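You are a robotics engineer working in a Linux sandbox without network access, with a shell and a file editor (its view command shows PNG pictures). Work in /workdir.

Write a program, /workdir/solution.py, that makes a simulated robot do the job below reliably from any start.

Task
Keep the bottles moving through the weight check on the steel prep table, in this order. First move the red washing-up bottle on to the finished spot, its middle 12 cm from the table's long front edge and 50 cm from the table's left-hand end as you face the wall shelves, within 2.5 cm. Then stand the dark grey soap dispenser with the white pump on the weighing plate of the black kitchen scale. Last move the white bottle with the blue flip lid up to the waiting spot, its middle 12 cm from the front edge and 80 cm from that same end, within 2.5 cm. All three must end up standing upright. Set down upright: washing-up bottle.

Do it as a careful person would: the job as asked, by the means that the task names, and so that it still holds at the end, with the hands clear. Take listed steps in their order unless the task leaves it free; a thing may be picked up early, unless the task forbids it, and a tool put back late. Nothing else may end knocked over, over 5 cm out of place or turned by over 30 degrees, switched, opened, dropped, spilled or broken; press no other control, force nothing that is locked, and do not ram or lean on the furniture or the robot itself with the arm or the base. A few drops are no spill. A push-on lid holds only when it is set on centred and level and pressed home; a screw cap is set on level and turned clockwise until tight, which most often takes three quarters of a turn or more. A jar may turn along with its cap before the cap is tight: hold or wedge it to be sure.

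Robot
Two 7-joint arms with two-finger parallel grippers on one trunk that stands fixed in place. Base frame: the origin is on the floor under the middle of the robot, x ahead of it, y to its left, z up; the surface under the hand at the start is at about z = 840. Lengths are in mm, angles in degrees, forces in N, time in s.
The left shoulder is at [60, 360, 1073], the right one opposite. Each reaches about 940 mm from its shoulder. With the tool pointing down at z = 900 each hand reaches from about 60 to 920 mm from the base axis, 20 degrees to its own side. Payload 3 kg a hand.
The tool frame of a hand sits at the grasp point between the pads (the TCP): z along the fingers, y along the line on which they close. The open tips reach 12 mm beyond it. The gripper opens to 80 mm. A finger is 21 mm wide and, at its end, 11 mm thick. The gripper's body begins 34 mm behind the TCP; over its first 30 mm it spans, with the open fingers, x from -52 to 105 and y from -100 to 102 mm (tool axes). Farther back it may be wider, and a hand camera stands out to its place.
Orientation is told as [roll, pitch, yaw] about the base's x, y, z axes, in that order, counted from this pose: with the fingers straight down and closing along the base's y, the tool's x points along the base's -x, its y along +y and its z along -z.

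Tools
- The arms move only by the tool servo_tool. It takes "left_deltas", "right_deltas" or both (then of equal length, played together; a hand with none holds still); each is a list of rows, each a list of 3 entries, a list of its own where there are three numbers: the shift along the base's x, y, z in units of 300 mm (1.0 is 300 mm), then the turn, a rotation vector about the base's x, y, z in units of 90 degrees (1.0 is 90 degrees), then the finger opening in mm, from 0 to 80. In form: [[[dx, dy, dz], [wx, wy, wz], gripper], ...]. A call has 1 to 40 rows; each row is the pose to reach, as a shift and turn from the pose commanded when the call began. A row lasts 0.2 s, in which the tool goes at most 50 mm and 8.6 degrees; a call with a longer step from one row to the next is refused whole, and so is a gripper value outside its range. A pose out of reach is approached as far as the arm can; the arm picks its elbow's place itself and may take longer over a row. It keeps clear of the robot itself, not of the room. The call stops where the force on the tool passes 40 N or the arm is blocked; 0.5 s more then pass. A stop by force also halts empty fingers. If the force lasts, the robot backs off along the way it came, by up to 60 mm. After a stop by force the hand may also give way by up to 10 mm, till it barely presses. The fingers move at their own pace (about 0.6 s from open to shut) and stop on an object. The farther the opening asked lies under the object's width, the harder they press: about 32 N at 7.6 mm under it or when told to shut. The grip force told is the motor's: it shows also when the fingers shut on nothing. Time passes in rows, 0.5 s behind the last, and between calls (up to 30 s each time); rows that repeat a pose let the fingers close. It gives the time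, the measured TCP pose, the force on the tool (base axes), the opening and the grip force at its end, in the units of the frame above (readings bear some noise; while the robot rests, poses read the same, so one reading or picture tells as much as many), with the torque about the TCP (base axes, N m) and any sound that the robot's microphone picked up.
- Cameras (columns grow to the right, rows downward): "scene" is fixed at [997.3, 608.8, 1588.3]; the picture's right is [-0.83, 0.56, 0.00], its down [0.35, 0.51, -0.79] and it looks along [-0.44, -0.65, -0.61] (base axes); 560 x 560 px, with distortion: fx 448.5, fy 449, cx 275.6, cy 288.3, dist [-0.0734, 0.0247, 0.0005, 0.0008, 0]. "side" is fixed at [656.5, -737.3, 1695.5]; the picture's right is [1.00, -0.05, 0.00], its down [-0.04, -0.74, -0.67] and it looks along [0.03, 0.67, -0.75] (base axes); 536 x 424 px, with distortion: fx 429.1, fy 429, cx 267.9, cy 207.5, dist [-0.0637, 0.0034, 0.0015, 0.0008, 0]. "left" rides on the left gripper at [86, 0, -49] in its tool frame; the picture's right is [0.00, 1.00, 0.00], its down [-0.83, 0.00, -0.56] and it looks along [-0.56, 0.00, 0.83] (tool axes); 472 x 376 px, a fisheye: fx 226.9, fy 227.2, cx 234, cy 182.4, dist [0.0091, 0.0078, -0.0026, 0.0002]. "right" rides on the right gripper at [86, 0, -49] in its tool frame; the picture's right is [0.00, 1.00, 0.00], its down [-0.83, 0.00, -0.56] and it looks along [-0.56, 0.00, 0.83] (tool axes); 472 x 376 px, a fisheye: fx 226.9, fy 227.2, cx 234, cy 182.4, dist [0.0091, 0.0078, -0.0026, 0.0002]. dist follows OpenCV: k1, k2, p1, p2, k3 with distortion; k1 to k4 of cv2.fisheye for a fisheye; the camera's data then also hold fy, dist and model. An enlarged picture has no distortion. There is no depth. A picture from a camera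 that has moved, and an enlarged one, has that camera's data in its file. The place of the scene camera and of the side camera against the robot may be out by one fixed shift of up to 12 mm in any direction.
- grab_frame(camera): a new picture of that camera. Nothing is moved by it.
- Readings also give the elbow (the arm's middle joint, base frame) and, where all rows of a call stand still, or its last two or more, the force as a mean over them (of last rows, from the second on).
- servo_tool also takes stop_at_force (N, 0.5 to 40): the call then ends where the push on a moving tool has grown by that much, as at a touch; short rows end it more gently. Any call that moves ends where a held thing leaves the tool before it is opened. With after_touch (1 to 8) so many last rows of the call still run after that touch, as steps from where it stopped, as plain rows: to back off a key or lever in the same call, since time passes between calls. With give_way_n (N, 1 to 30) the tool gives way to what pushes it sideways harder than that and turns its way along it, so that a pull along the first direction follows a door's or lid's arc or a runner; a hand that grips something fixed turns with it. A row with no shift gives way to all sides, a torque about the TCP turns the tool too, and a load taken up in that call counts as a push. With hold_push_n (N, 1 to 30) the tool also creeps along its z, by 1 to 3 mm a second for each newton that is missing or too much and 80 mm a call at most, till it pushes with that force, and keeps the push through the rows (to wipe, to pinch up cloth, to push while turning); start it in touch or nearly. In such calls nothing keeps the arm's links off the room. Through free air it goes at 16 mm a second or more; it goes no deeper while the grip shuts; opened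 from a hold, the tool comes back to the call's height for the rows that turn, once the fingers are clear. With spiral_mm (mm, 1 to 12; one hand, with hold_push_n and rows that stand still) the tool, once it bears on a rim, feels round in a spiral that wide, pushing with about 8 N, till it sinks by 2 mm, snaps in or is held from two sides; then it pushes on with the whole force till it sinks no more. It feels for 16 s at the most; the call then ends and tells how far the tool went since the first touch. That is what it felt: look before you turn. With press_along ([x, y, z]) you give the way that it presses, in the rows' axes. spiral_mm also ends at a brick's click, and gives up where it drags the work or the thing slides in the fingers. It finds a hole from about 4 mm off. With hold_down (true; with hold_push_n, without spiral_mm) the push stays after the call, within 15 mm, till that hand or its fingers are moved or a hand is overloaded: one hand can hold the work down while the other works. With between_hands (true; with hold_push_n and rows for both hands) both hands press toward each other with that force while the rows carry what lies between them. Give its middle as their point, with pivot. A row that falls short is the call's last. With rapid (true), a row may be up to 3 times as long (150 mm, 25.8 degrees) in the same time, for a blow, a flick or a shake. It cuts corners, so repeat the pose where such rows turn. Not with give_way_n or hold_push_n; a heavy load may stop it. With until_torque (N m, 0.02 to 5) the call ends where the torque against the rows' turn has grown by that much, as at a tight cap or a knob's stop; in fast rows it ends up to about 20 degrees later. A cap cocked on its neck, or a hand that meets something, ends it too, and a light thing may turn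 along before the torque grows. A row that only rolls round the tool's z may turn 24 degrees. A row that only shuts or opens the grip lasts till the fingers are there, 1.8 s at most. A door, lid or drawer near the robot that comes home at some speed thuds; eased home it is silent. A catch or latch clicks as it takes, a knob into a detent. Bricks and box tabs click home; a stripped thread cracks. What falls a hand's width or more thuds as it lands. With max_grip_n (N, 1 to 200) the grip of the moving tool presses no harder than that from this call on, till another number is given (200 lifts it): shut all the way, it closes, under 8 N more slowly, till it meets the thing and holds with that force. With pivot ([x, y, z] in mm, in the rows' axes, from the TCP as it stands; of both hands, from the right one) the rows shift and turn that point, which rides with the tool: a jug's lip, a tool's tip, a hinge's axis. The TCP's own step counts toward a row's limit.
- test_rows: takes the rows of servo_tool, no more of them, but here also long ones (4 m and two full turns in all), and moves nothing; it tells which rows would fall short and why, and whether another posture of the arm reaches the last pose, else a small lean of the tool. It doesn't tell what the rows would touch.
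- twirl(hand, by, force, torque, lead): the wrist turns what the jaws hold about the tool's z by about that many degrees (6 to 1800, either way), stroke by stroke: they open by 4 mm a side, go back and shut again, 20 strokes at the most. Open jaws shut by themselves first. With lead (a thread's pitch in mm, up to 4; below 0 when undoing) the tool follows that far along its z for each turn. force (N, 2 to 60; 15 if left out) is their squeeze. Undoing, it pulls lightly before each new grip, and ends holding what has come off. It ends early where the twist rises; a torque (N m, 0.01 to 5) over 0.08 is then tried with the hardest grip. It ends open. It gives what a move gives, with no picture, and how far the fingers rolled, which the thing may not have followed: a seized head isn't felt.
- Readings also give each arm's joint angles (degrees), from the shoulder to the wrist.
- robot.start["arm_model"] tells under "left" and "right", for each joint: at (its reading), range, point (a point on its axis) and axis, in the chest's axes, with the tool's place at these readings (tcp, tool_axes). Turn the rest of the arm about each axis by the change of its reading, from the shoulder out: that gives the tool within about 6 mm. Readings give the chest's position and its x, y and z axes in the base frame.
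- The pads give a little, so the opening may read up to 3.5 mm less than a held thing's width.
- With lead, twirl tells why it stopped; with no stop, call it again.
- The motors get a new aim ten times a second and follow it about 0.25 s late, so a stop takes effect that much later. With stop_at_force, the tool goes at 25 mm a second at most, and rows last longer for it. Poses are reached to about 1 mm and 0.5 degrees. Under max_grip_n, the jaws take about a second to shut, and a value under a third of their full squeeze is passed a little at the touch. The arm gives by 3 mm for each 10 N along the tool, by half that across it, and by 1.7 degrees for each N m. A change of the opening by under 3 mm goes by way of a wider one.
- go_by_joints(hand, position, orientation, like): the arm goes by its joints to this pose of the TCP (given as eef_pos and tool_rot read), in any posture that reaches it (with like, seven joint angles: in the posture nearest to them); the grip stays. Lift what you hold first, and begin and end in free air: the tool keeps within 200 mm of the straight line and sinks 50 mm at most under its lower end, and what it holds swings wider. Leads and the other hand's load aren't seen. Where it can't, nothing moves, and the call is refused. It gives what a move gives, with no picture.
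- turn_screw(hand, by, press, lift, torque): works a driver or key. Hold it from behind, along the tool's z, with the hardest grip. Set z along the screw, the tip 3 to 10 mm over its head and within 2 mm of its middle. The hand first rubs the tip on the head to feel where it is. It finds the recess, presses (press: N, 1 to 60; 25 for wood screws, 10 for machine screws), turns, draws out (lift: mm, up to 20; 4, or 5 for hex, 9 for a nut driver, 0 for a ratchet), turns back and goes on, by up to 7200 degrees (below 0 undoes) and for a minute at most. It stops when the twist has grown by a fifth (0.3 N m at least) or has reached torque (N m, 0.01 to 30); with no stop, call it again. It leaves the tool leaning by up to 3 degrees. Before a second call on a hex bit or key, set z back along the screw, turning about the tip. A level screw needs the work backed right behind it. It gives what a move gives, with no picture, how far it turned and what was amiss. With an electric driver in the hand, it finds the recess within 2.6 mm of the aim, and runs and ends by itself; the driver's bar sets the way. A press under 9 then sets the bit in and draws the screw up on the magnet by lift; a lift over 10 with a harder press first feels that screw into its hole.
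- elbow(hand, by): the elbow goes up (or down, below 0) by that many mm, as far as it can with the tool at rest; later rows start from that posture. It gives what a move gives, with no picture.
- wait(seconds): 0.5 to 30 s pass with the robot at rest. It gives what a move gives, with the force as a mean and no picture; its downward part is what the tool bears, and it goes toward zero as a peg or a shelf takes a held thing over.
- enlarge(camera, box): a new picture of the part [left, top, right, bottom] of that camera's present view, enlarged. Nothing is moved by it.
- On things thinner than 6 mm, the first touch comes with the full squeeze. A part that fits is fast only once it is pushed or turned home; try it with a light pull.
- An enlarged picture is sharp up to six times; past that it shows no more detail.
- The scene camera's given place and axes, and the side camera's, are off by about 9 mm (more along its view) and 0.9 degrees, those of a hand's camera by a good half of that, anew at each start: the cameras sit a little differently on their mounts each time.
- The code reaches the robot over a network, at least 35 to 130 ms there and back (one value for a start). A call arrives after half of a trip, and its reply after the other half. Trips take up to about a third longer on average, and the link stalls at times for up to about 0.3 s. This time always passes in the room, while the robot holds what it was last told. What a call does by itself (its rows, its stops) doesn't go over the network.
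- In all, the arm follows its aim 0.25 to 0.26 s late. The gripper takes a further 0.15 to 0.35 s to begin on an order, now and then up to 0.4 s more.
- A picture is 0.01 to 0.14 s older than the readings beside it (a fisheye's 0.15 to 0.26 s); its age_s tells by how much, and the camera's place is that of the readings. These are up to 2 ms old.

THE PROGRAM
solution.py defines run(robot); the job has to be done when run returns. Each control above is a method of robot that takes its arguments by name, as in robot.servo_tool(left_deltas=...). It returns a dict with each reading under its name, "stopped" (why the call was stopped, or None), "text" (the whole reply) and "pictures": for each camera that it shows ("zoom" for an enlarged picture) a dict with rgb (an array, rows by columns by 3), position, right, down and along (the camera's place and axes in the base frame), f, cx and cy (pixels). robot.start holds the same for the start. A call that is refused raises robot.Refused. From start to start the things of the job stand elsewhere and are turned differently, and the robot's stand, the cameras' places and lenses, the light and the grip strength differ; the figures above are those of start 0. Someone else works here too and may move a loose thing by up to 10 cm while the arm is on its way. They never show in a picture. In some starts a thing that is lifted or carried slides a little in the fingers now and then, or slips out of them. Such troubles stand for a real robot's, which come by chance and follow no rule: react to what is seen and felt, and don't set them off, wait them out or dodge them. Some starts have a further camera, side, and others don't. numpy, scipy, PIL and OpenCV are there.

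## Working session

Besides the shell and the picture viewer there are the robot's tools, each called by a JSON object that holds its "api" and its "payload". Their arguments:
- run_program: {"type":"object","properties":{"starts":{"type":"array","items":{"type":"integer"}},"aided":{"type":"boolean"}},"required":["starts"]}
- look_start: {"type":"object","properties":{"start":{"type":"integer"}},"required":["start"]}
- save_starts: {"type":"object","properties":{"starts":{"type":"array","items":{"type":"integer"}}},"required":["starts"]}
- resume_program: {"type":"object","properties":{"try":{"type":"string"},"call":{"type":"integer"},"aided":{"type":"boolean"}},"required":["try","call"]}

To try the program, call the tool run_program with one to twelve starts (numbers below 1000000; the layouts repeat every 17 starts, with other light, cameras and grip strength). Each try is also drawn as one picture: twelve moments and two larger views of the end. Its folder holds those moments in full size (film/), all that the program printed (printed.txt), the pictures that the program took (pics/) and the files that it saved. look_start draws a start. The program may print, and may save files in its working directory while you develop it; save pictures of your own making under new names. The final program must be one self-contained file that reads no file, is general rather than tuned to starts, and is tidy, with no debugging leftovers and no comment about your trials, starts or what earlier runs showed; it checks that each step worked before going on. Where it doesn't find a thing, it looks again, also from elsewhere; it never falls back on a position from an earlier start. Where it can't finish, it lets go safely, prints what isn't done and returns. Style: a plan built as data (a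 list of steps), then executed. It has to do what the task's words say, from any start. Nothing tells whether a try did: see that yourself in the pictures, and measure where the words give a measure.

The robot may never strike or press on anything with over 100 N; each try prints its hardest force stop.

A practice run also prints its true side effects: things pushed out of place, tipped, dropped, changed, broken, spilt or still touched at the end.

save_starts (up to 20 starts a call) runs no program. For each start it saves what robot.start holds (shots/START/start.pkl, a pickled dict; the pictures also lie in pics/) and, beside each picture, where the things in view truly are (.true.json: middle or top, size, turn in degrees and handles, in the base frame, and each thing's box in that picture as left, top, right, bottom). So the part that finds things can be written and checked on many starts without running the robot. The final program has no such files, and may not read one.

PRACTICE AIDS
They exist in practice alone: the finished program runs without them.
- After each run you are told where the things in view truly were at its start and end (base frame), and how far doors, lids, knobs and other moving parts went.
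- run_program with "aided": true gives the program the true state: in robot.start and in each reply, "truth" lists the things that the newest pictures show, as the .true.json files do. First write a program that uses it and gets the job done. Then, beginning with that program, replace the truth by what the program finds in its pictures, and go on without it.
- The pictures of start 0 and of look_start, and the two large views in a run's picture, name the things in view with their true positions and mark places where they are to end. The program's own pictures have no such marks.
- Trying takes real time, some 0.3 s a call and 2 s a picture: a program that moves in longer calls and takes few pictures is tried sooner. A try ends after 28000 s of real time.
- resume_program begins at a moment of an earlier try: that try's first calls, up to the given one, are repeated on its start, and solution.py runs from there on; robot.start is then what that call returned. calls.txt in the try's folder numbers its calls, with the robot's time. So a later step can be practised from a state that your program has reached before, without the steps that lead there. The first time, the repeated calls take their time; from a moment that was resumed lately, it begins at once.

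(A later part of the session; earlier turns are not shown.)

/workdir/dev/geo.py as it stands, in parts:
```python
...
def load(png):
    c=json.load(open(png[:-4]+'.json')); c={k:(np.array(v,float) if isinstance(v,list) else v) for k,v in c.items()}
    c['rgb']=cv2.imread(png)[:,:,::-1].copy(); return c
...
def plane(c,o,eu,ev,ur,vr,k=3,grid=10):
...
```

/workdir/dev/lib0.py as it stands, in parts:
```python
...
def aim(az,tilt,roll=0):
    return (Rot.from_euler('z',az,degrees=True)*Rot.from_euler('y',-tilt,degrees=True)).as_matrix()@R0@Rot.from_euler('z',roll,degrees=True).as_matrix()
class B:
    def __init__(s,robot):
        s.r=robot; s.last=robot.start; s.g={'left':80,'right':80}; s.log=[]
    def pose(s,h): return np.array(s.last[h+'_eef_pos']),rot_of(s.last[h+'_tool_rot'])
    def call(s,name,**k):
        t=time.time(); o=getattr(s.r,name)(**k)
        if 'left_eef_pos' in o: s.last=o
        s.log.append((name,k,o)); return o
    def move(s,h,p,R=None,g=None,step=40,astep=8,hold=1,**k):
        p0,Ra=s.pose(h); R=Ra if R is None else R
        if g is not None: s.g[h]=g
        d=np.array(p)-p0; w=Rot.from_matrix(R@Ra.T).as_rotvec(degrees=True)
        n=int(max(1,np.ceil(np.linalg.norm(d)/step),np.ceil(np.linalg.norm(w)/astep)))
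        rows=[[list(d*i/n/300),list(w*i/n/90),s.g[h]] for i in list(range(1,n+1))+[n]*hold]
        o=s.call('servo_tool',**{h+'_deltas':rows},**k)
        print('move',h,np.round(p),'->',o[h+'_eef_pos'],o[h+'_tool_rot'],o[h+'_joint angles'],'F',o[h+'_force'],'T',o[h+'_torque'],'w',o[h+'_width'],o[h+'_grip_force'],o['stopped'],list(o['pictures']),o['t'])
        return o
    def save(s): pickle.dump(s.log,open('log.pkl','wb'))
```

```bash
cd /workdir; for s in 0 3 6 11; do echo == $s; python3 - <<E
import re
for l in open('runs/003_start$s/printed.txt').read().split('\n')[6:27]:
    m=re.match(r'move (\w+) .*-> (\[.*?\]) .* F (\[.*?\]) T (\[.*?\]) w (\S+) (\S+) (.*) \[\] (\S+)',l)
    if m: print(m[2],m[3],m[5],m[6],m[7][:150],m[8],end=' ')
    elif 'TRUE' in l: print(l[25:])
    elif 'sound' in l or 'hear' in l: print(l)
E
echo; done; grep -h -i -v -E '^(move|   TRUE|left_|right_|chest|t:)' runs/003_start*/printed.txt | sort | uniq -c
```

```text
== 0
 [627.0, 286.0, 952.0] 0.0 0
[626.9, 285.5, 1099.9] [0.3, 0.1, 0.2] 80.0 0.1 None 8.3 [626.3, 286.9, 1042.2] [-0.7, -1.1, -0.3] 80.0 0.1 None 9.8  [627.0, 286.0, 952.0] 0.0 0
[627.1, 286.3, 1043.8] [0.0, -0.5, 1.1] 30.2 32.0 None 11.6  [627.0, 286.0, 953.0] 0.0 0
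[628.0, 286.0, 1067.4] [0.1, -0.5, -0.5] 16.8 31.9 None 14.1  [626.0, 286.0, 954.0] 0.0 0
[646.5, 386.1, 1069.8] [0.5, 0.3, -5.1] 16.8 31.9 None 17.2  [645.0, 386.0, 956.0] 0.0 0
[626.7, 285.6, 1067.0] [0.0, -0.1, -3.7] 16.8 32.0 None 19.6  [625.0, 286.0, 953.0] 0.0 0
[647.6, 386.5, 1068.6] [0.1, -0.6, -4.5] 16.8 31.8 None 22.0  [646.0, 387.0, 955.0] 0.0 0
[627.5, 286.2, 1067.4] [-0.4, -0.2, -5.3] 16.8 32.1 None 24.4  [626.0, 286.0, 954.0] 0.0 0
[627.5, 285.9, 1066.4] [0.6, 0.4, -4.5] 16.8 32.1 stopped in row 1 (left hand): the force on the tool changed by as much as was asked; the commanded pose now lies on the row's line, as far along as th 25.6  [626.0, 286.0, 953.0] 0.0 0
[627.2, 285.1, 1065.9] [-0.1, -0.8, 0.6] 80.0 0.1 None 28.2 [627.0, 286.2, 1201.2] [0.2, 0.0, 0.4] 80.0 0.0 None 29.8  [626.0, 286.0, 952.0] 0.0 0

== 3
 [693.0, 365.0, 952.0] 0.0 0
[692.4, 365.6, 1099.9] [0.8, 0.4, -0.3] 80.2 0.1 None 10.0 [692.8, 365.6, 1042.9] [0.5, -0.2, 0.4] 80.2 0.1 None 11.5  [693.0, 365.0, 952.0] 0.0 0
[693.2, 365.5, 1042.9] [-0.2, 0.7, 0.7] 30.0 42.6 None 14.3  [693.0, 365.0, 953.0] 0.0 0
[693.0, 364.4, 1066.7] [0.1, 0.3, -5.7] 30.0 42.9 None 16.1  [692.0, 364.0, 977.0] 0.0 0
[712.9, 465.1, 1070.0] [-0.6, -0.3, 1.9] 16.8 43.0 None 18.5  [713.0, 464.0, 953.0] 0.0 1
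[693.5, 366.7, 1070.1] [0.9, 3.1, 7.2] 17.1 43.3 None 20.9  [694.0, 376.0, 954.0] 0.0 5
[712.3, 462.8, 1064.0] [0.3, -1.7, 1.2] 18.7 43.1 None 23.3  [704.0, 426.0, 953.0] -1.0 20
[693.9, 367.4, 1071.1] [-0.1, 1.0, 1.7] 16.9 43.3 None 25.6  [694.0, 374.0, 953.0] -1.0 3
[694.2, 367.7, 1071.1] [-0.1, 0.1, 0.5] 16.9 43.4 stopped in row 1 (left hand): the force on the tool changed by as much as was asked; the commanded pose now lies on the row's line, as far along as th 26.8  [695.0, 374.0, 953.0] -1.0 3
[694.2, 367.0, 1070.9] [0.3, 0.2, 0.4] 80.0 0.0 None 29.2 [694.3, 368.2, 1199.3] [0.9, 0.9, -0.1] 80.0 0.3 None 30.8  [696.0, 380.0, 952.0] -1.0 0

== 6
 [661.0, 131.0, 952.0] 0.0 0
[660.3, 130.7, 1101.5] [0.3, -0.2, -0.2] 80.0 0.0 None 7.2 [659.1, 129.0, 1043.5] [0.5, 0.1, 0.5] 80.0 0.0 None 8.6  [661.0, 131.0, 952.0] 0.0 0
[661.9, 131.8, 1042.9] [0.2, -0.5, -0.7] 30.1 37.2 None 10.3  [661.0, 131.0, 953.0] 0.0 0
[661.7, 130.9, 1067.2] [0.0, -1.0, -0.1] 17.0 36.6 None 11.9  [660.0, 130.0, 953.0] 0.0 0
[680.9, 232.2, 1067.3] [0.9, 0.7, -5.2] 17.0 36.9 None 14.2  [679.0, 231.0, 953.0] 0.0 1
[661.1, 131.1, 1067.2] [-0.4, 0.0, -2.0] 17.0 36.8 None 17.3  [660.0, 131.0, 953.0] 0.0 0
[680.9, 231.0, 1070.0] [-0.3, -1.6, 2.6] 17.6 36.8 None 19.6  [674.0, 210.0, 954.0] 0.0 11
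[661.7, 131.6, 1068.8] [0.8, 1.7, 2.4] 18.2 36.7 None 22.0  [664.0, 159.0, 954.0] -1.0 15
[662.2, 131.1, 1068.8] [-0.1, 1.4, 0.4] 17.9 37.2 stopped in row 1 (left hand): the force on the tool changed by as much as was asked; the commanded pose now lies on the row's line, as far along as th 23.1  [665.0, 159.0, 954.0] -2.0 15
[661.7, 130.9, 1068.0] [0.1, 0.3, 0.2] 79.5 0.0 None 26.3 [661.4, 132.8, 1200.1] [-0.1, 0.2, 0.3] 79.5 0.1 None 27.9  [663.0, 72.0, 865.0] -6.0 90

== 11
 [574.0, 229.0, 952.0] 0.0 0
[574.8, 229.5, 1099.6] [0.1, -0.2, 0.6] 80.1 0.0 None 8.3 [573.8, 229.1, 1041.8] [0.2, -0.5, -0.1] 80.1 0.2 None 9.7  [574.0, 229.0, 952.0] 0.0 0
[574.7, 229.2, 1042.9] [-0.5, 0.0, -0.2] 29.9 33.3 None 11.8  [574.0, 229.0, 952.0] 0.0 0
[573.7, 229.1, 1068.7] [0.1, -0.4, -5.4] 17.1 33.6 None 14.2  [572.0, 229.0, 956.0] 0.0 0
[593.9, 329.5, 1068.3] [-0.2, -0.4, 2.6] 18.0 33.4 None 17.2  [585.0, 299.0, 954.0] -1.0 16
[575.3, 230.3, 1069.9] [1.2, 2.0, 6.4] 17.9 32.8 None 19.5  [576.0, 248.0, 954.0] -1.0 10
[593.6, 327.1, 1066.0] [-0.6, -1.0, 3.9] 18.7 33.2 None 21.8  [585.0, 298.0, 954.0] -1.0 16
[573.4, 229.4, 1068.1] [0.8, 3.9, 2.5] 18.0 32.6 None 24.0  [574.0, 245.0, 954.0] -2.0 9
[573.7, 229.6, 1068.2] [0.6, 2.1, 1.4] 18.0 32.8 stopped in row 1 (left hand): the force on the tool changed by as much as was asked; the commanded pose now lies on the row's line, as far along as th 25.1  [574.0, 245.0, 954.0] -2.0 8
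[573.4, 228.9, 1068.0] [1.0, 1.1, 1.2] 80.1 0.1 None 27.3 [573.6, 229.6, 1201.9] [-1.0, 0.8, -0.2] 80.1 0.1 None 28.9  [579.0, 258.0, 952.0] -2.0 0
```

```bash
cd /workdir; sed -i "s/        print('move',h/        s.pr('move',h/; s/^class B:/class B:\n    def pr(s,*a): print(*a,file=open('log.txt','a'))/" dev/lib0.py; cat dev/lib0.py > solution.py; cat >> solution.py <<'E'
def run(robot):
    b=B(robot); T={}
    def tr(o):
        for t in o.get('truth',[]): T[t['name']]=t
    tr(robot.start); n='washing-up liquid'; h='left'
    def show(o):
        tr(o); t=T[n]; b.pr('   TRUE',n,t['centre'],t['yaw'],t['tilt']); return np.array(t['centre'])
    for hh in ('left','right'):
        p,_=b.pose(hh); b.move(hh,[p[0],p[1],1200])
    b.move('right',[450,-450,1200])
    c=np.array(T[n]['centre']); R=aim(0,58); z=R[:,2]
    g=np.array([c[0]-18,c[1],955])
    b.move(h,[g[0]-90,g[1],1200]); b.move(h,[g[0]-90,g[1],1120],R); b.move(h,g-[70,0,-40],R); c=show(b.call('grab_frame',camera=h))
    g=np.array([c[0]-18,c[1],955])
    b.move(h,g,R,step=20); show(b.move(h,g,g=0,hold=4)); b.call('grab_frame',camera=h)
    for k in range(1,5): show(b.move(h,g+[0,0,15*k],R,hold=0))
    for k in range(24):
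        o=b.move(h,g+[30 if k%2 else 0,0 if k%2 else 60,60],R,step=30,hold=0); show(o)
        if o['stopped']: b.pr(o['text'])
    b.call('grab_frame',camera=h)
    b.move(h,g,R,step=10,hold=0,stop_at_force=3)
    p,_=b.pose(h)
    b.move(h,p,g=80,hold=3)
E
cat > dev/slip.py <<'E'
import re,sys
for f in sys.argv[1:]:
    print('==',f); last=None
    L=open(f).read().split('\n')
    for i,l in enumerate(L):
        m=re.match(r'move (\w+) .*-> (\[.*?\]) (\[.*?\]) .* F (\[.*?\]) T (\[.*?\]) w (\S+) (\S+) (.*) \[\] (\S+)',l)
        if m: cur=m
        elif 'TRUE' in l:
            c=eval(l[l.index('['):l.index(']')+1]); p=eval(cur[2]); rel=[round(a-b) for a,b in zip(c,p)]; tail=l[l.index(']')+1:]
            if last is None or max(abs(a-b) for a,b in zip(rel,last))>1: print(cur[9],'tcp',cur[2],'rel',rel,tail,'F',cur[4],'T',cur[5],cur[6],cur[7],cur[8][:60]); last=rel
E
```

```text
(no output)
```

{"api": "run_program", "payload": {"starts": [0,3,6], "aided": true}}

```text
start 0: the program ran to its end; ended at 40 s after 41 calls; force stops 0; side effects: washing up tipped; picture: runs/004_start0/film.png
truly, at the start (base frame, mm): washing-up liquid middle [627.0, 286.0, 952.0], turned 0.0 degrees; front of the prep table top [640.0, -180.0, 840.0], turned 0.0 degrees; grey soap dispenser middle [687.0, -107.0, 912.0], turned 130.0 degrees; kitchen scale pan top [918.0, -190.0, 858.0], turned -90.0 degrees; cream cleaner middle [536.0, -447.0, 943.0], turned 0.0 degrees; cream cleaner flip lid middle [536.0, -447.0, 1050.0], turned to -0.0 degrees (shut 0.0, open 150.0); soap pump middle [693.0, -105.0, 1006.0], slid to -0.0 (shut 0.0, open 13.0); sink plug middle [830.0, 240.0, 858.0], turned 0.0 degrees; scrubbing brush middle [849.0, 47.0, 882.0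], turned 80.0 degrees; sponge middle [910.0, 180.0, 856.0]; kitchen scale tare button middle [814.0, -245.0, 859.0], slid to -0.0 (shut 0.0, open 2.0); pail lid middle [925.0, 480.0, 844.0], turned 0.0 degrees
truly, at the end (base frame, mm): washing-up liquid middle [658.0, 158.0, 865.0], turned 19.0 degrees; front of the prep table top [640.0, -180.0, 840.0], turned 0.0 degrees; grey soap dispenser middle [687.0, -107.0, 912.0], turned 130.0 degrees; kitchen scale pan top [918.0, -190.0, 858.0], turned -90.0 degrees; cream cleaner middle [536.0, -447.0, 943.0], turned 0.0 degrees; cream cleaner flip lid middle [536.0, -447.0, 1050.0], turned to -0.0 degrees (shut 0.0, open 150.0); sink plug middle [830.0, 240.0, 858.0], turned 0.0 degrees; sponge middle [910.0, 180.0, 856.0]; scrubbing brush middle [849.0, 47.0, 882.0], turned 80.0 degrees; pail lid middle [925.0, 480.0, 844.0], turned 0.0 degrees; soap pump middle [693.0, -105.0, 1006.0], slid to -0.0 (shut 0.0, open 13.0)
truly, parts that move: cream cleaner flip lid turns from 0 (shut) to 150 (open) degrees: -0 at the start, -0 to -0 on the way, -0 at the end; soap pump slides from 0 (shut) to 13 (open) mm: -0 at the start, -0 to -0 on the way, -0 at the end; kitchen scale tare button slides from 0 (shut) to 2 (open) mm: -0 at the start, -0 to -0 on the way, -0 at the end

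start 3: the program ran to its end; ended at 51 s after 41 calls; force stops 0; side effects: washing up tipped; picture: runs/004_start3/film.png
truly, at the start (base frame, mm): washing-up liquid middle [693.0, 365.0, 952.0], turned 0.0 degrees; front of the prep table top [640.0, -80.0, 840.0], turned 0.0 degrees; grey soap dispenser middle [723.0, 44.0, 912.0], turned -109.0 degrees; kitchen scale pan top [918.0, -90.0, 858.0], turned -90.0 degrees; cream cleaner middle [731.0, -180.0, 943.0], turned 0.0 degrees; cream cleaner flip lid middle [731.0, -180.0, 1050.0], turned to -0.0 degrees (shut 0.0, open 150.0); soap pump middle [718.0, 49.0, 1006.0], slid to -0.0 (shut 0.0, open 13.0); kitchen scale tare button middle [814.0, -145.0, 859.0], slid to -0.0 (shut 0.0, open 2.0); kitchen scale middle [900.0, -90.0, 849.0], turned -90.0 degrees; tomato middle [870.0, -330.0, 869.0], turned 0.0 degrees; scrubbing brush middle [849.0, 147.0, 882.0], turned 80.0 degrees; tomato middle [870.0, -420.0, 869.0], turned 80.0 degrees
truly, at the end (base frame, mm): washing-up liquid middle [687.0, 490.0, 865.0], turned 4.0 degrees; front of the prep table top [640.0, -80.0, 840.0], turned 0.0 degrees; grey soap dispenser middle [723.0, 44.0, 912.0], turned -109.0 degrees; kitchen scale pan top [918.0, -90.0, 858.0], turned -90.0 degrees; cream cleaner middle [731.0, -180.0, 943.0], turned 0.0 degrees; sink plug middle [830.0, 340.0, 858.0], turned 0.0 degrees; sponge middle [910.0, 280.0, 856.0]; scrubbing brush middle [849.0, 147.0, 882.0], turned 80.0 degrees; soap pump middle [718.0, 49.0, 1006.0], slid to -0.0 (shut 0.0, open 13.0); pail lid middle [925.0, 580.0, 844.0], turned 0.0 degrees; cream cleaner flip lid middle [731.0, -180.0, 1050.0], turned to -0.0 degrees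 (shut 0.0, open 150.0)
truly, parts that move: cream cleaner flip lid turns from 0 (shut) to 150 (open) degrees: -0 at the start, -0 to -0 on the way, -0 at the end; soap pump slides from 0 (shut) to 13 (open) mm: -0 at the start, -0 to -0 on the way, -0 at the end; kitchen scale tare button slides from 0 (shut) to 2 (open) mm: -0 at the start, -0 to -0 on the way, -0 at the end

start 6: the program ran to its end; ended at 51 s after 41 calls; force stops 0; side effects: washing up is still touched; picture: runs/004_start6/film.png
truly, at the start (base frame, mm): washing-up liquid middle [661.0, 131.0, 952.0], turned 0.0 degrees; front of the prep table top [640.0, -130.0, 840.0], turned 0.0 degrees; grey soap dispenser middle [706.0, -400.0, 912.0], turned -37.0 degrees; kitchen scale pan top [918.0, -140.0, 858.0], turned -90.0 degrees; cream cleaner middle [541.0, -482.0, 943.0], turned 0.0 degrees; cream cleaner flip lid middle [541.0, -482.0, 1050.0], turned to -0.0 degrees (shut 0.0, open 150.0); soap pump middle [700.0, -403.0, 1006.0], slid to -0.0 (shut 0.0, open 13.0); scrubbing brush middle [849.0, 97.0, 882.0], turned 80.0 degrees; sink plug middle [830.0, 290.0, 858.0], turned 0.0 degrees; sponge middle [910.0, 230.0, 856.0]; kitchen scale tare button middle [814.0, -195.0, 859.0], slid to -0.0 (shut 0.0, open 2.0); tomato middle [870.0, -380.0, 869.0], turned 0.0 degrees; tomato middle [870.0, -470.0, 869.0], turned 80.0 degrees
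truly, at the end (base frame, mm): washing-up liquid middle [648.0, 135.0, 953.0], turned 3.0 degrees; front of the prep table top [640.0, -130.0, 840.0], turned 0.0 degrees; grey soap dispenser middle [706.0, -400.0, 912.0], turned -37.0 degrees; kitchen scale pan top [918.0, -140.0, 858.0], turned -90.0 degrees; cream cleaner middle [541.0, -482.0, 943.0], turned 0.0 degrees; cream cleaner flip lid middle [541.0, -482.0, 1050.0], turned to -0.0 degrees (shut 0.0, open 150.0); scrubbing brush middle [849.0, 97.0, 882.0], turned 80.0 degrees; sink plug middle [830.0, 290.0, 858.0], turned 0.0 degrees; sponge middle [910.0, 230.0, 856.0]; soap pump middle [700.0, -403.0, 1006.0], slid to -0.0 (shut 0.0, open 13.0); kitchen scale tare button middle [814.0, -195.0, 859.0], slid to -0.0 (shut 0.0, open 2.0); kitchen scale middle [900.0, -140.0, 849.0], turned -90.0 degrees
truly, parts that move: cream cleaner flip lid turns from 0 (shut) to 150 (open) degrees: -0 at the start, -0 to -0 on the way, -0 at the end; soap pump slides from 0 (shut) to 13 (open) mm: -0 at the start, -0 to -0 on the way, -0 at the end; kitchen scale tare button slides from 0 (shut) to 2 (open) mm: -0 at the start, -0 to -0 on the way, -0 at the end
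```

```bash
cd /workdir; python3 dev/slip.py runs/004_start*/log.txt
```

```text
== runs/004_start0/log.txt
9.9 tcp [531.8, 286.1, 1041.5] rel [95, 0, -90]  0.0 0 F [-0.4, 0.0, 0.3] T [0.0, -0.02, 0.02] 80.0 0.0 None
12.5 tcp [542.7, 285.8, 1030.4] rel [84, 0, -78]  0.0 0 F [-0.4, 0.1, 0.7] T [0.0, -0.01, 0.05] 0.0 25.3 None
13.5 tcp [544.7, 286.5, 1026.3] rel [82, 0, -74]  0.0 0 F [0.5, -1.2, -0.5] T [0.02, -0.01, -0.01] 0.0 25.0 None
14.3 tcp [547.2, 285.9, 1024.2] rel [80, 0, -72]  0.0 0 F [0.2, 0.5, -0.5] T [-0.01, -0.01, -0.03] 0.0 24.6 None
15.2 tcp [552.1, 286.4, 1021.6] rel [75, 0, -70]  0.0 0 F [0.8, 0.0, -0.5] T [-0.01, 0.01, -0.03] 0.0 25.6 None
16.0 tcp [560.8, 286.2, 1018.0] rel [66, 0, -66]  0.0 0 F [0.1, 0.0, -0.4] T [-0.03, 0.01, 0.0] 0.0 24.9 None
16.9 tcp [564.0, 292.2, 1017.4] rel [63, -6, -65]  0.0 0 F [0.8, 0.5, -1.0] T [-0.03, 0.0, -0.04] 0.0 25.1 None
17.9 tcp [590.0, 289.9, 1018.1] rel [37, -4, -66]  0.0 0 F [-0.5, 0.2, 0.6] T [-0.01, 0.0, -0.02] 0.0 24.2 None
18.7 tcp [591.5, 295.0, 1018.1] rel [36, -9, -66]  0.0 0 F [0.2, 0.9, 0.0] T [-0.02, -0.01, -0.01] 0.0 25.3 None
19.8 tcp [638.5, 286.1, 1017.6] rel [22, -5, -61]  0.0 16 F [-1.9, 0.4, 6.5] T [-0.07, -0.02, 0.01] 0.0 25.0 None
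21.4 tcp [639.5, 285.8, 1017.3] rel [20, -5, -60]  0.0 17 F [-1.2, -0.2, 9.4] T [-0.06, -0.04, 0.04] 0.0 24.3 None
24.0 tcp [638.3, 286.8, 1016.3] rel [22, -5, -59]  0.0 17 F [-0.7, 0.3, 10.5] T [-0.08, -0.05, 0.0] 0.0 25.3 None
29.0 tcp [636.2, 292.3, 1014.8] rel [24, -6, -58]  0.0 16 F [0.2, -0.7, 2.3] T [-0.01, -0.03, -0.02] 0.0 24.6 None
29.8 tcp [638.5, 287.6, 1014.9] rel [22, -6, -58]  0.0 17 F [0.1, 0.5, 1.4] T [0.02, 0.03, 0.02] 0.0 24.8 None
30.6 tcp [635.3, 293.1, 1016.1] rel [23, -8, -59]  0.0 15 F [-0.2, 0.0, 0.7] T [-0.01, -0.01, 0.0] 0.0 24.9 None
31.6 tcp [638.3, 288.4, 1016.1] rel [22, -6, -59]  0.0 17 F [-0.6, 0.0, 3.4] T [-0.03, 0.0, 0.01] 0.0 24.9 None
32.4 tcp [634.1, 296.8, 1017.4] rel [22, -9, -60]  -1.0 15 F [-0.7, 1.5, 0.1] T [-0.03, 0.01, 0.01] 0.0 24.5 None
33.3 tcp [637.6, 289.9, 1017.3] rel [21, -7, -60]  0.0 16 F [0.4, -0.5, 4.1] T [-0.03, -0.01, -0.03] 0.0 25.0 None
34.1 tcp [634.1, 296.6, 1017.2] rel [22, -9, -60]  -1.0 15 F [0.2, 0.5, 0.3] T [-0.01, -0.02, 0.01] 0.0 24.4 None
34.9 tcp [638.4, 287.4, 1017.2] rel [22, -5, -60]  0.0 17 F [-0.4, -0.3, 3.9] T [-0.08, -0.01, -0.02] 0.0 24.7 None
35.8 tcp [635.3, 293.8, 1016.9] rel [22, -8, -60]  0.0 15 F [-0.9, -0.6, -0.5] T [-0.01, -0.01, -0.01] 0.0 25.2 None
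36.6 tcp [638.6, 286.0, 1016.6] rel [21, -5, -60]  1.0 17 F [-1.5, 0.2, 5.0] T [-0.02, -0.04, -0.03] 0.0 24.9 None
== runs/004_start3/log.txt
10.8 tcp [600.0, 364.3, 1037.0] rel [93, 1, -85]  0.0 0 F [0.8, -0.5, 0.0] T [0.02, 0.01, 0.0] 80.2 0.0 None
13.3 tcp [616.1, 364.1, 1022.3] rel [77, 1, -70]  0.0 0 F [0.0, 0.2, -0.2] T [-0.01, 0.04, 0.03] 0.0 33.2 None
14.3 tcp [631.0, 364.5, 1012.1] rel [62, 0, -60]  0.0 0 F [0.2, -0.4, -0.3] T [-0.03, -0.01, 0.0] 0.0 33.2 None
15.2 tcp [647.1, 364.2, 1004.1] rel [46, 1, -52]  0.0 0 F [0.5, -0.8, -0.5] T [-0.01, -0.01, 0.06] 0.0 33.3 None
16.0 tcp [666.1, 365.5, 1004.0] rel [36, 0, -50]  0.0 5 F [-1.7, -0.8, 3.1] T [0.01, -0.04, 0.0] 0.0 33.5 None
16.9 tcp [675.7, 365.0, 1014.4] rel [29, 0, -59]  0.0 6 F [-1.2, -0.2, -0.9] T [0.02, 0.04, 0.0] 0.0 33.5 None
18.1 tcp [674.0, 426.4, 1014.8] rel [19, 30, -84]  -2.0 48 F [0.4, -0.9, -0.5] T [-0.01, -0.01, 0.0] 0.0 33.2 None
19.4 tcp [705.0, 365.1, 1016.2] rel [-18, 125, -151]  4.0 90 F [-0.1, 1.0, 0.1] T [-0.04, -0.03, -0.01] 0.0 33.0 None
20.6 tcp [674.7, 423.3, 1013.5] rel [12, 67, -148]  4.0 90 F [0.3, -0.2, 0.1] T [0.03, 0.0, 0.0] 0.0 33.2 None
21.9 tcp [705.0, 367.3, 1015.3] rel [-18, 123, -150]  4.0 90 F [0.5, 0.4, 0.1] T [0.01, -0.01, -0.04] 0.0 33.1 None
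23.1 tcp [674.9, 424.8, 1013.7] rel [12, 65, -149]  4.0 90 F [-0.1, 0.3, -0.1] T [0.02, 0.01, 0.04] 0.0 33.2 None
24.4 tcp [706.6, 364.9, 1016.0] rel [-20, 125, -151]  4.0 90 F [-0.3, -0.1, 0.2] T [0.0, 0.04, -0.02] 0.0 33.7 None
25.8 tcp [674.1, 425.2, 1015.9] rel [13, 65, -151]  4.0 90 F [1.1, 0.1, 0.5] T [-0.02, -0.01, 0.01] 0.0 33.3 None
27.1 tcp [704.8, 364.4, 1014.0] rel [-18, 126, -149]  4.0 90 F [0.8, 1.4, -0.2] T [-0.01, -0.01, 0.0] 0.0 33.4 None
28.3 tcp [674.6, 425.1, 1016.3] rel [12, 65, -151]  4.0 90 F [0.2, 1.0, -0.6] T [0.01, 0.04, 0.03] 0.0 33.5 None
29.6 tcp [704.8, 364.5, 1013.4] rel [-18, 126, -148]  4.0 90 F [0.2, 0.3, -0.2] T [-0.02, -0.03, -0.04] 0.0 33.4 None
30.8 tcp [675.4, 424.6, 1015.4] rel [12, 65, -150]  4.0 90 F [0.7, -0.3, 0.9] T [0.01, -0.01, 0.0] 0.0 32.8 None
32.1 tcp [704.0, 365.5, 1016.2] rel [-17, 124, -151]  4.0 90 F [-0.3, 0.0, 0.1] T [-0.01, 0.0, 0.0] 0.0 33.7 None
33.3 tcp [676.8, 424.4, 1015.3] rel [10, 66, -150]  4.0 90 F [-0.3, 0.2, 0.4] T [0.0, -0.08, -0.04] 0.0 33.1 None
34.6 tcp [704.8, 365.7, 1015.8] rel [-18, 124, -151]  4.0 90 F [-0.5, -0.5, -0.8] T [0.02, 0.01, -0.04] 0.0 33.6 None
36.0 tcp [675.5, 424.7, 1013.8] rel [12, 65, -149]  4.0 90 F [-0.3, 0.7, -0.3] T [0.0, 0.0, -0.02] 0.0 33.1 None
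37.2 tcp [703.8, 363.4, 1015.4] rel [-17, 127, -150]  4.0 90 F [0.4, 0.1, -0.4] T [0.02, 0.03, 0.03] 0.0 32.9 None
38.7 tcp [675.6, 426.1, 1014.6] rel [11, 64, -150]  4.0 90 F [-0.2, -0.3, 0.6] T [-0.04, 0.0, 0.02] 0.0 33.2 None
39.9 tcp [704.4, 366.2, 1016.6] rel [-17, 124, -152]  4.0 90 F [0.1, -0.5, -0.2] T [0.02, 0.0, 0.01] 0.0 33.1 None
41.2 tcp [675.3, 423.8, 1014.1] rel [12, 66, -149]  4.0 90 F [0.5, 1.1, -0.3] T [0.02, -0.03, 0.02] 0.0 32.9 None
42.5 tcp [705.3, 364.7, 1013.7] rel [-18, 125, -149]  4.0 90 F [0.4, 0.1, -0.9] T [0.03, 0.0, -0.01] 0.0 33.8 None
43.7 tcp [674.2, 424.8, 1014.4] rel [13, 65, -149]  4.0 90 F [-0.1, -0.7, -0.6] T [0.01, 0.0, -0.01] 0.0 33.4 None
45.0 tcp [705.0, 366.9, 1016.8] rel [-18, 123, -152]  4.0 90 F [-0.1, 0.6, 0.3] T [-0.04, 0.03, 0.02] 0.0 33.1 None
46.2 tcp [674.6, 425.2, 1015.3] rel [12, 65, -150]  4.0 90 F [0.3, 0.4, 0.3] T [-0.01, 0.0, 0.01] 0.0 32.8 None
47.5 tcp [707.1, 365.2, 1012.6] rel [-20, 125, -148]  4.0 90 F [0.5, 0.1, 0.6] T [0.02, -0.01, -0.02] 0.0 33.2 None
== runs/004_start6/log.txt
10.6 tcp [570.7, 132.4, 995.3] rel [90, -1, -43]  0.0 0 F [0.2, -0.2, -0.3] T [0.03, 0.0, -0.03] 80.0 0.0 None
14.6 tcp [643.1, 131.1, 955.3] rel [18, 0, -2]  0.0 0 F [0.4, -0.1, -0.6] T [-0.02, 0.06, 0.02] 48.7 37.1 None
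15.6 tcp [643.3, 130.2, 971.3] rel [17, 0, -18]  0.0 0 F [-0.1, -1.0, 2.3] T [-0.06, -0.02, -0.08] 48.5 35.4 None
16.9 tcp [642.1, 131.4, 985.2] rel [14, 1, -32]  1.0 1 F [0.6, -0.3, -0.4] T [-0.17, -0.04, 0.02] 47.4 37.4 None
17.9 tcp [643.5, 130.0, 999.3] rel [0, 0, -46]  3.0 1 F [-0.7, -0.3, 0.5] T [-0.08, -0.06, 0.01] 42.7 21.0 None
19.1 tcp [642.9, 132.2, 1015.3] rel [-7, 0, -62]  3.0 2 F [-0.6, 0.4, -0.8] T [0.0, -0.05, 0.0] 36.0 11.8 None
23.7 tcp [673.3, 134.3, 1016.4] rel [-10, 3, -61]  2.0 6 F [-0.8, 1.8, 8.4] T [0.27, 0.05, 0.03] 35.4 35.2 None
24.9 tcp [643.9, 186.1, 1016.1] rel [-6, -2, -63]  2.0 2 F [1.5, -4.4, 8.3] T [-0.49, -0.41, -0.02] 34.8 33.1 None
26.1 tcp [672.0, 134.9, 1018.2] rel [-13, 8, -63]  0.0 11 F [-1.2, 4.9, 14.8] T [1.03, 0.1, 0.05] 34.7 32.9 None
27.3 tcp [644.7, 184.5, 1017.8] rel [-6, -4, -65]  -1.0 3 F [2.7, -5.9, 19.3] T [-0.69, -0.46, 0.04] 34.2 31.4 None
28.4 tcp [673.2, 137.5, 1015.3] rel [-15, 12, -60]  1.0 16 F [0.8, 4.5, 24.8] T [1.27, -0.08, 0.02] 35.6 35.9 None
29.6 tcp [644.5, 183.9, 1015.3] rel [-8, -1, -62]  -2.0 2 F [2.9, -5.4, 21.3] T [-0.92, -1.06, -0.06] 35.6 34.1 None
30.8 tcp [671.7, 139.5, 1013.4] rel [-17, 14, -58]  0.0 18 F [1.2, 6.1, 19.8] T [1.64, -0.05, -0.01] 36.0 36.9 None
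32.0 tcp [643.0, 187.7, 1015.0] rel [-9, 0, -61]  -3.0 3 F [-0.2, -3.3, 20.7] T [-0.54, -0.32, -0.03] 35.8 35.6 None
33.3 tcp [674.1, 134.4, 1014.2] rel [-19, 13, -58]  -3.0 19 F [1.2, 5.6, 19.4] T [1.5, 0.29, -0.02] 35.7 36.9 None
34.5 tcp [642.0, 184.5, 1015.3] rel [-10, 0, -61]  -5.0 3 F [0.8, -3.9, 18.5] T [-0.65, -0.41, -0.04] 35.5 35.0 None
35.7 tcp [674.0, 139.2, 1012.9] rel [-20, 14, -57]  -3.0 21 F [1.8, 7.8, 21.1] T [1.81, 0.12, -0.14] 36.1 37.5 None
36.9 tcp [641.7, 185.1, 1015.6] rel [-11, 0, -62]  -5.0 4 F [1.1, -3.2, 14.6] T [-0.65, -0.39, -0.06] 35.3 34.6 None
38.1 tcp [672.4, 134.6, 1014.1] rel [-20, 13, -58]  -4.0 20 F [0.4, 6.1, 17.1] T [1.46, 0.22, -0.04] 35.9 36.3 None
39.3 tcp [643.0, 185.3, 1015.9] rel [-12, 0, -62]  -6.0 4 F [2.1, -3.9, 13.9] T [-0.71, -0.54, -0.06] 34.9 34.5 None
40.5 tcp [673.1, 137.0, 1014.1] rel [-22, 13, -58]  -3.0 20 F [0.4, 6.4, 17.0] T [1.55, 0.15, -0.15] 35.4 35.0 None
41.7 tcp [642.5, 185.1, 1016.2] rel [-12, -1, -62]  -6.0 5 F [1.3, -4.9, 17.4] T [-0.71, -0.52, -0.07] 34.9 33.6 None
42.9 tcp [674.1, 137.5, 1014.2] rel [-23, 12, -58]  -3.0 20 F [0.9, 4.5, 15.0] T [1.22, 0.01, -0.16] 35.0 34.5 None
44.5 tcp [643.6, 185.8, 1016.8] rel [-16, 0, -62]  -6.0 6 F [1.6, -4.0, 12.5] T [-0.7, -0.32, -0.04] 34.5 37.2 None
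45.7 tcp [673.2, 136.1, 1013.6] rel [-26, 13, -58]  -3.0 22 F [1.3, 4.7, 15.3] T [1.25, 0.24, -0.15] 34.8 36.9 None
46.9 tcp [642.7, 185.3, 1016.9] rel [-18, -1, -61]  -6.0 8 F [1.9, -5.2, 20.4] T [-0.82, -0.34, 0.01] 34.4 36.7 None
48.1 tcp [673.0, 137.6, 1012.4] rel [-28, 12, -56]  -3.0 23 F [2.7, 4.2, 14.3] T [1.16, 0.2, -0.23] 34.7 37.0 None
```

```bash
cd /workdir; python3 - <<'E'
import sys; sys.path.insert(0,'/workdir/dev')
from geo import *
P='/workdir/runs/002_start0/pics/'
ims=[]
for c in [load(P+'005_left.png'),load(P+'000_left.png'),load('/workdir/shots/8/pics/000_left.png')]:
    ims.append(plane(c,[0,0,840],[0,-1,0],[1,0,0],(-760,-520),(440,680),2,10))
r1=np.hstack(ims)
ims=[]
for s in (0,7,14):
    c=load(f'/workdir/shots/{s}/pics/000_right.png')
    ims.append(plane(c,[0,0,858],[0,-1,0],[1,0,0],(40,280),(780,1020),2,10))
cv2.imwrite('/workdir/viz/a.png',np.vstack([r1,np.hstack(ims)]))
E
```

```text
(no output)
```

View /workdir/viz/a.png

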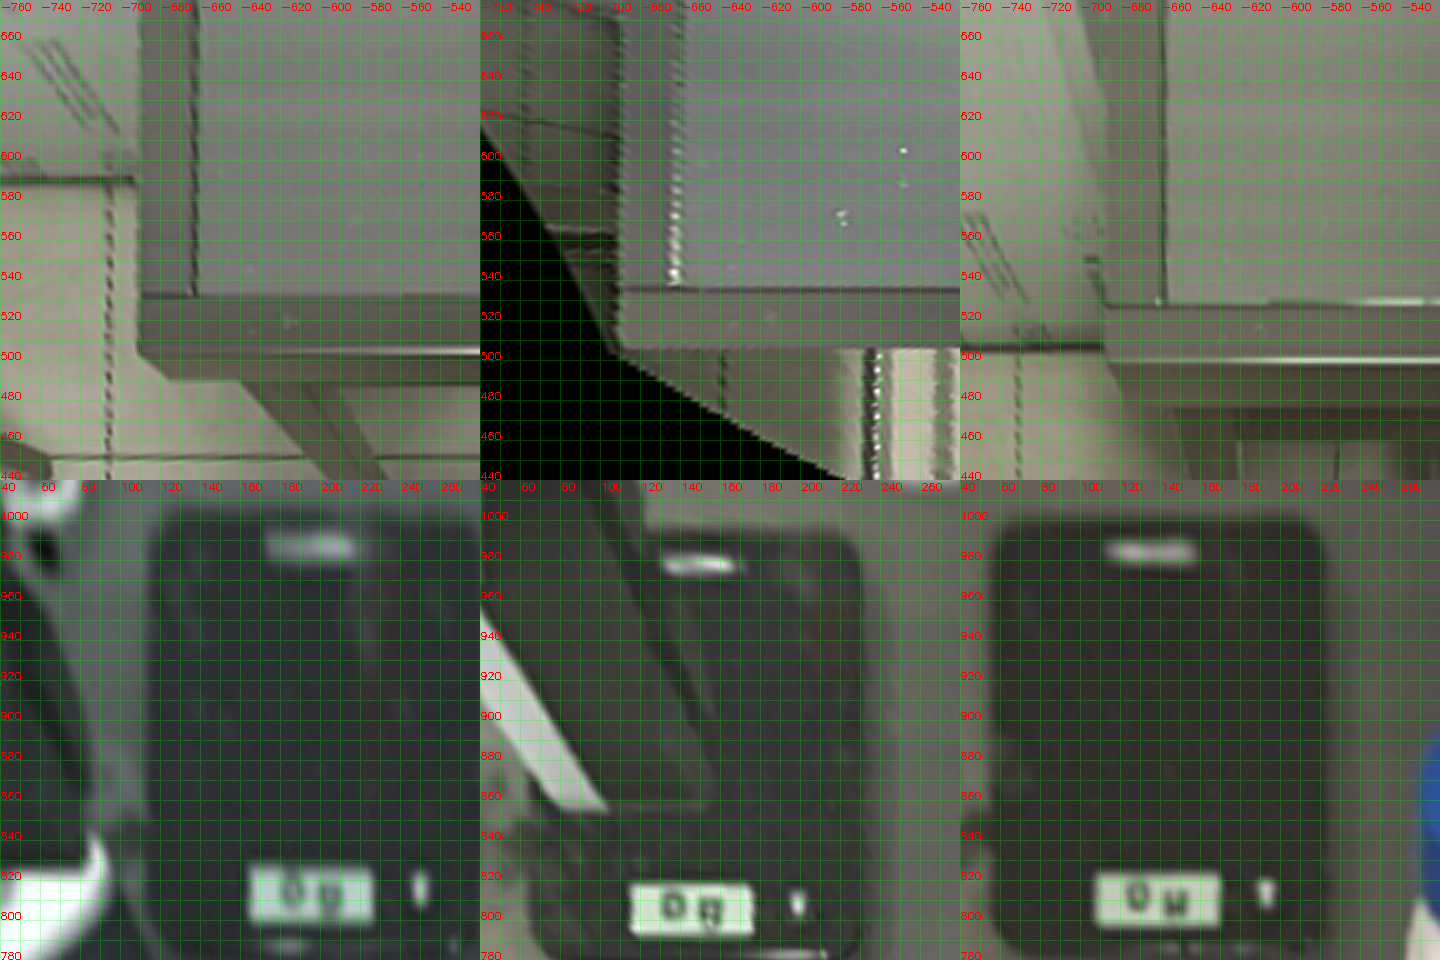

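```bash
cd /workdir; python3 - <<'E'
import sys; sys.path.insert(0,'/workdir/dev')
from geo import *
ims=[];acc=[]
for s in range(17):
  for h in ('left','right'):
    c=load(f'/workdir/shots/{s}/pics/000_{h}.png'); acc.append(c['rgb'].astype(float))
    if h=='left': print(s,c['f'],c['fy'],c['cx'],c['cy'],c['dist'],c['rgb'].shape) if s<4 else None
for s,h in ((5,'left'),(8,'left'),(4,'right'),(3,'right')):
    c=load(f'/workdir/shots/{s}/pics/000_{h}.png')
    ims.append(cv2.resize(c['rgb'][225:376,40:430,::-1],None,fx=2,fy=2,interpolation=cv2.INTER_CUBIC))
m=np.median(acc,0).astype(np.uint8)
ims.append(cv2.resize(m[225:376,40:430,::-1],None,fx=2,fy=2,interpolation=cv2.INTER_CUBIC))
c=load('/workdir/runs/004_start0/pics/'+sorted(f.split('/')[-1] for f in glob.glob('/workdir/runs/004_start0/pics/*left.png'))[2])
ims.append(cv2.resize(c['rgb'][225:376,40:430,::-1],None,fx=2,fy=2,interpolation=cv2.INTER_CUBIC))
cv2.imwrite('/workdir/viz/a.png',np.vstack([np.hstack(ims[i:i+2]) for i in (0,2,4)]))
E
```

```text
0 226.9 227.2 234.0 182.4 [ 0.0091  0.0078 -0.0026  0.0002] (376, 472, 3)
1 226.9 227.2 234.0 182.4 [ 0.0091  0.0078 -0.0026  0.0002] (376, 472, 3)
2 226.9 227.2 234.0 182.4 [ 0.0091  0.0078 -0.0026  0.0002] (376, 472, 3)
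3 226.9 227.2 234.0 182.4 [ 0.0091  0.0078 -0.0026  0.0002] (376, 472, 3)
```

View /workdir/viz/a.png

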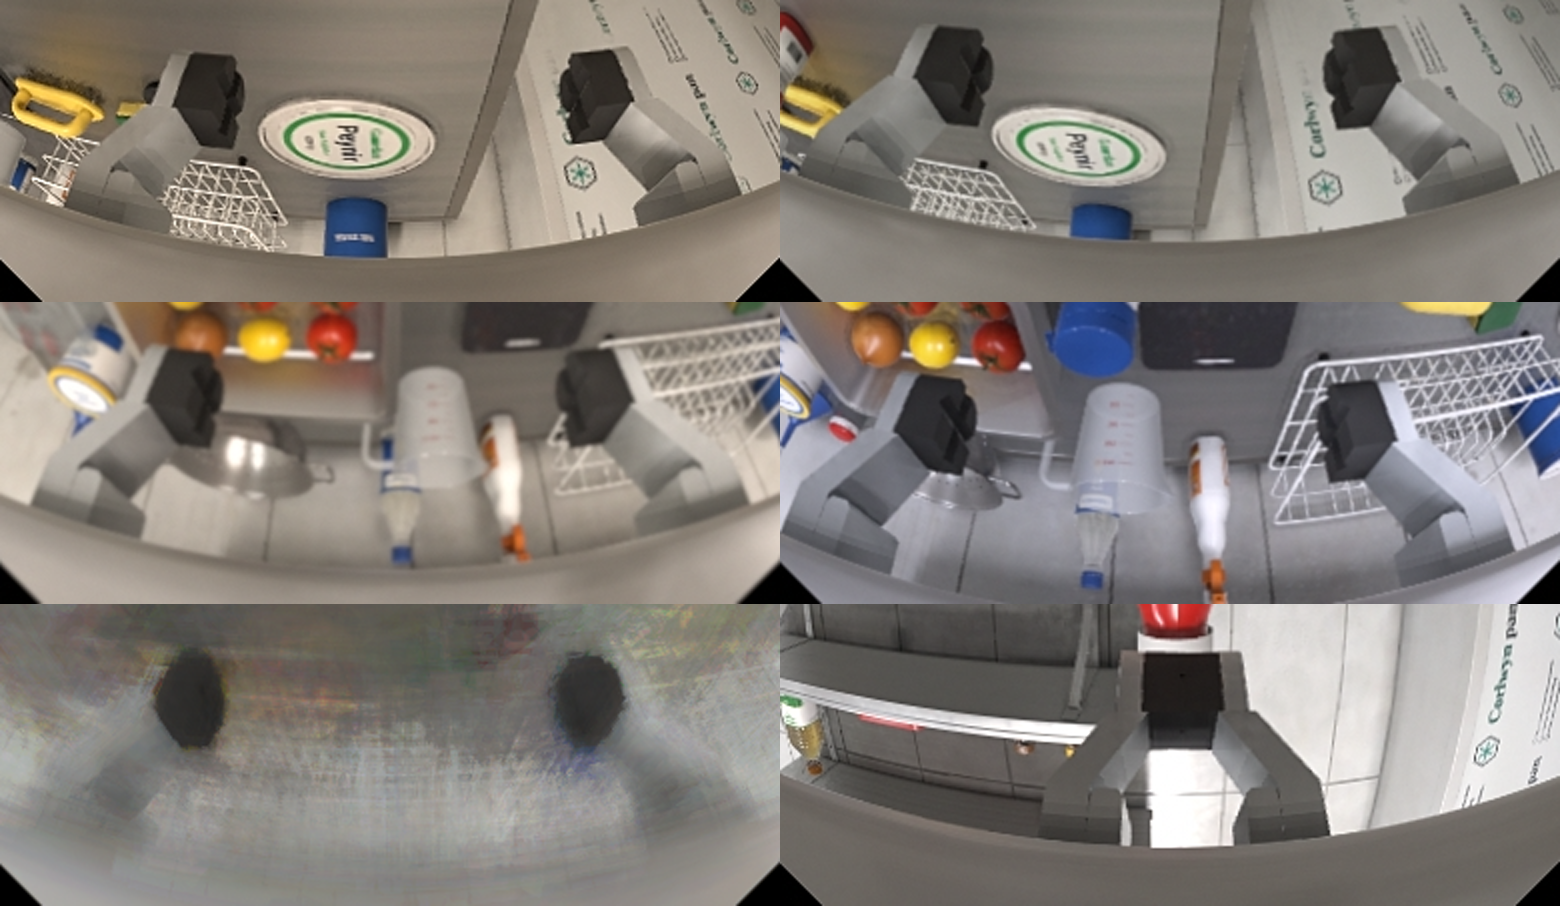

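```bash
cd /workdir; cat dev/lib0.py > solution.py; cat >> solution.py <<'E'
def run(robot):
    b=B(robot); T={}
    def tr(o):
        for t in o.get('truth',[]): T[t['name']]=t
    tr(robot.start)
    def st(tag,n,o):
        tr(o); t=T[n]; h='right'
        b.pr('##',tag,'t',o['t'],'tcp',o[h+'_eef_pos'],'obj',t['centre'],t['yaw'],t['tilt'],'F',o[h+'_force'],'w',o[h+'_width'],o[h+'_grip_force'],'lid',T['cream cleaner flip lid']['now'],'pump',T['soap pump']['now'],(o['stopped'] or '')[:60])
    for hh in ('left','right'):
        p,_=b.pose(hh); b.move(hh,[p[0],p[1],1200])
    b.move('left',[400,550,1200]); h='right'
    def cycle(n,R,z,lift,d):
        for k in range(3):
            tr(b.call('grab_frame',camera=h)); c=np.array(T[n]['centre']); g=np.array([c[0],c[1],840+z])
            if T[n]['tilt']>3: return
            if k==0: b.move(h,g-R[:,2]*70+[0,0,90],R); b.move(h,g-R[:,2]*70,R); b.call('grab_frame',camera=h)
            st('down',n,b.move(h,g,R,step=15,stop_at_force=6)); b.call('grab_frame',camera=h)
            st('shut',n,b.move(h,g,R,g=0,hold=3,max_grip_n=200))
            o=b.move(h,g+[0,0,lift],R,step=6,hold=3); st('lift',n,o)
            if o[h+'_force'][2]<-2:
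                for j in range(2):
                    o=b.move(h,g+[0,0,lift]+np.array(d)*(1-j),R,step=10,hold=0,stop_at_force=2.5); st('carry',n,o)
                    if o['stopped']: break
            p,_=b.pose(h)
            st('wait',n,b.call('wait',seconds=0.6))
            st('lower',n,b.move(h,[p[0],p[1],g[2]-3],R,step=3,hold=0,stop_at_force=2.5))
            p,_=b.pose(h); st('open',n,b.move(h,p,R,g=80,hold=3))
        b.move(h,p-R[:,2]*70,R); b.move(h,p-R[:,2]*70+[0,0,90],R)
    n='cream cleaner'; c=np.array(T[n]['centre'])
    if robot.start['left_eef_pos'][0]==618.2:
      for az in (0,45,90):
        b.move(h,[c[0],c[1],1110],aim(az,0))
        for z in (218,210,204,198,192,187):
            b.move(h,[c[0],c[1],840+z],g=70); st('width az %d z %d'%(az,z),n,b.move(h,[c[0],c[1],840+z],g=0,hold=5,max_grip_n=8)); b.move(h,[c[0],c[1],840+z],g=70,hold=2)
        b.move(h,[c[0],c[1],1110],g=80)
    cycle(n,aim(0,0),188,14,[30,40,0])
    n='grey soap dispenser'; nz=(T[n]['yaw']-118+180)%360-180
    b.move(h,[600,-200,1200],aim(0,0))
    if abs(nz)<70: cycle(n,aim(np.clip(nz,-10,40),42),146,14,[60,0,0])
    b.move(h,[600,-200,1200],aim(0,0))
    nz=(T[n]['yaw']-118+90)%180-90
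    cycle(n,aim(nz,0),145,14,[-40,20,0])
E
```

```text
(no output)
```

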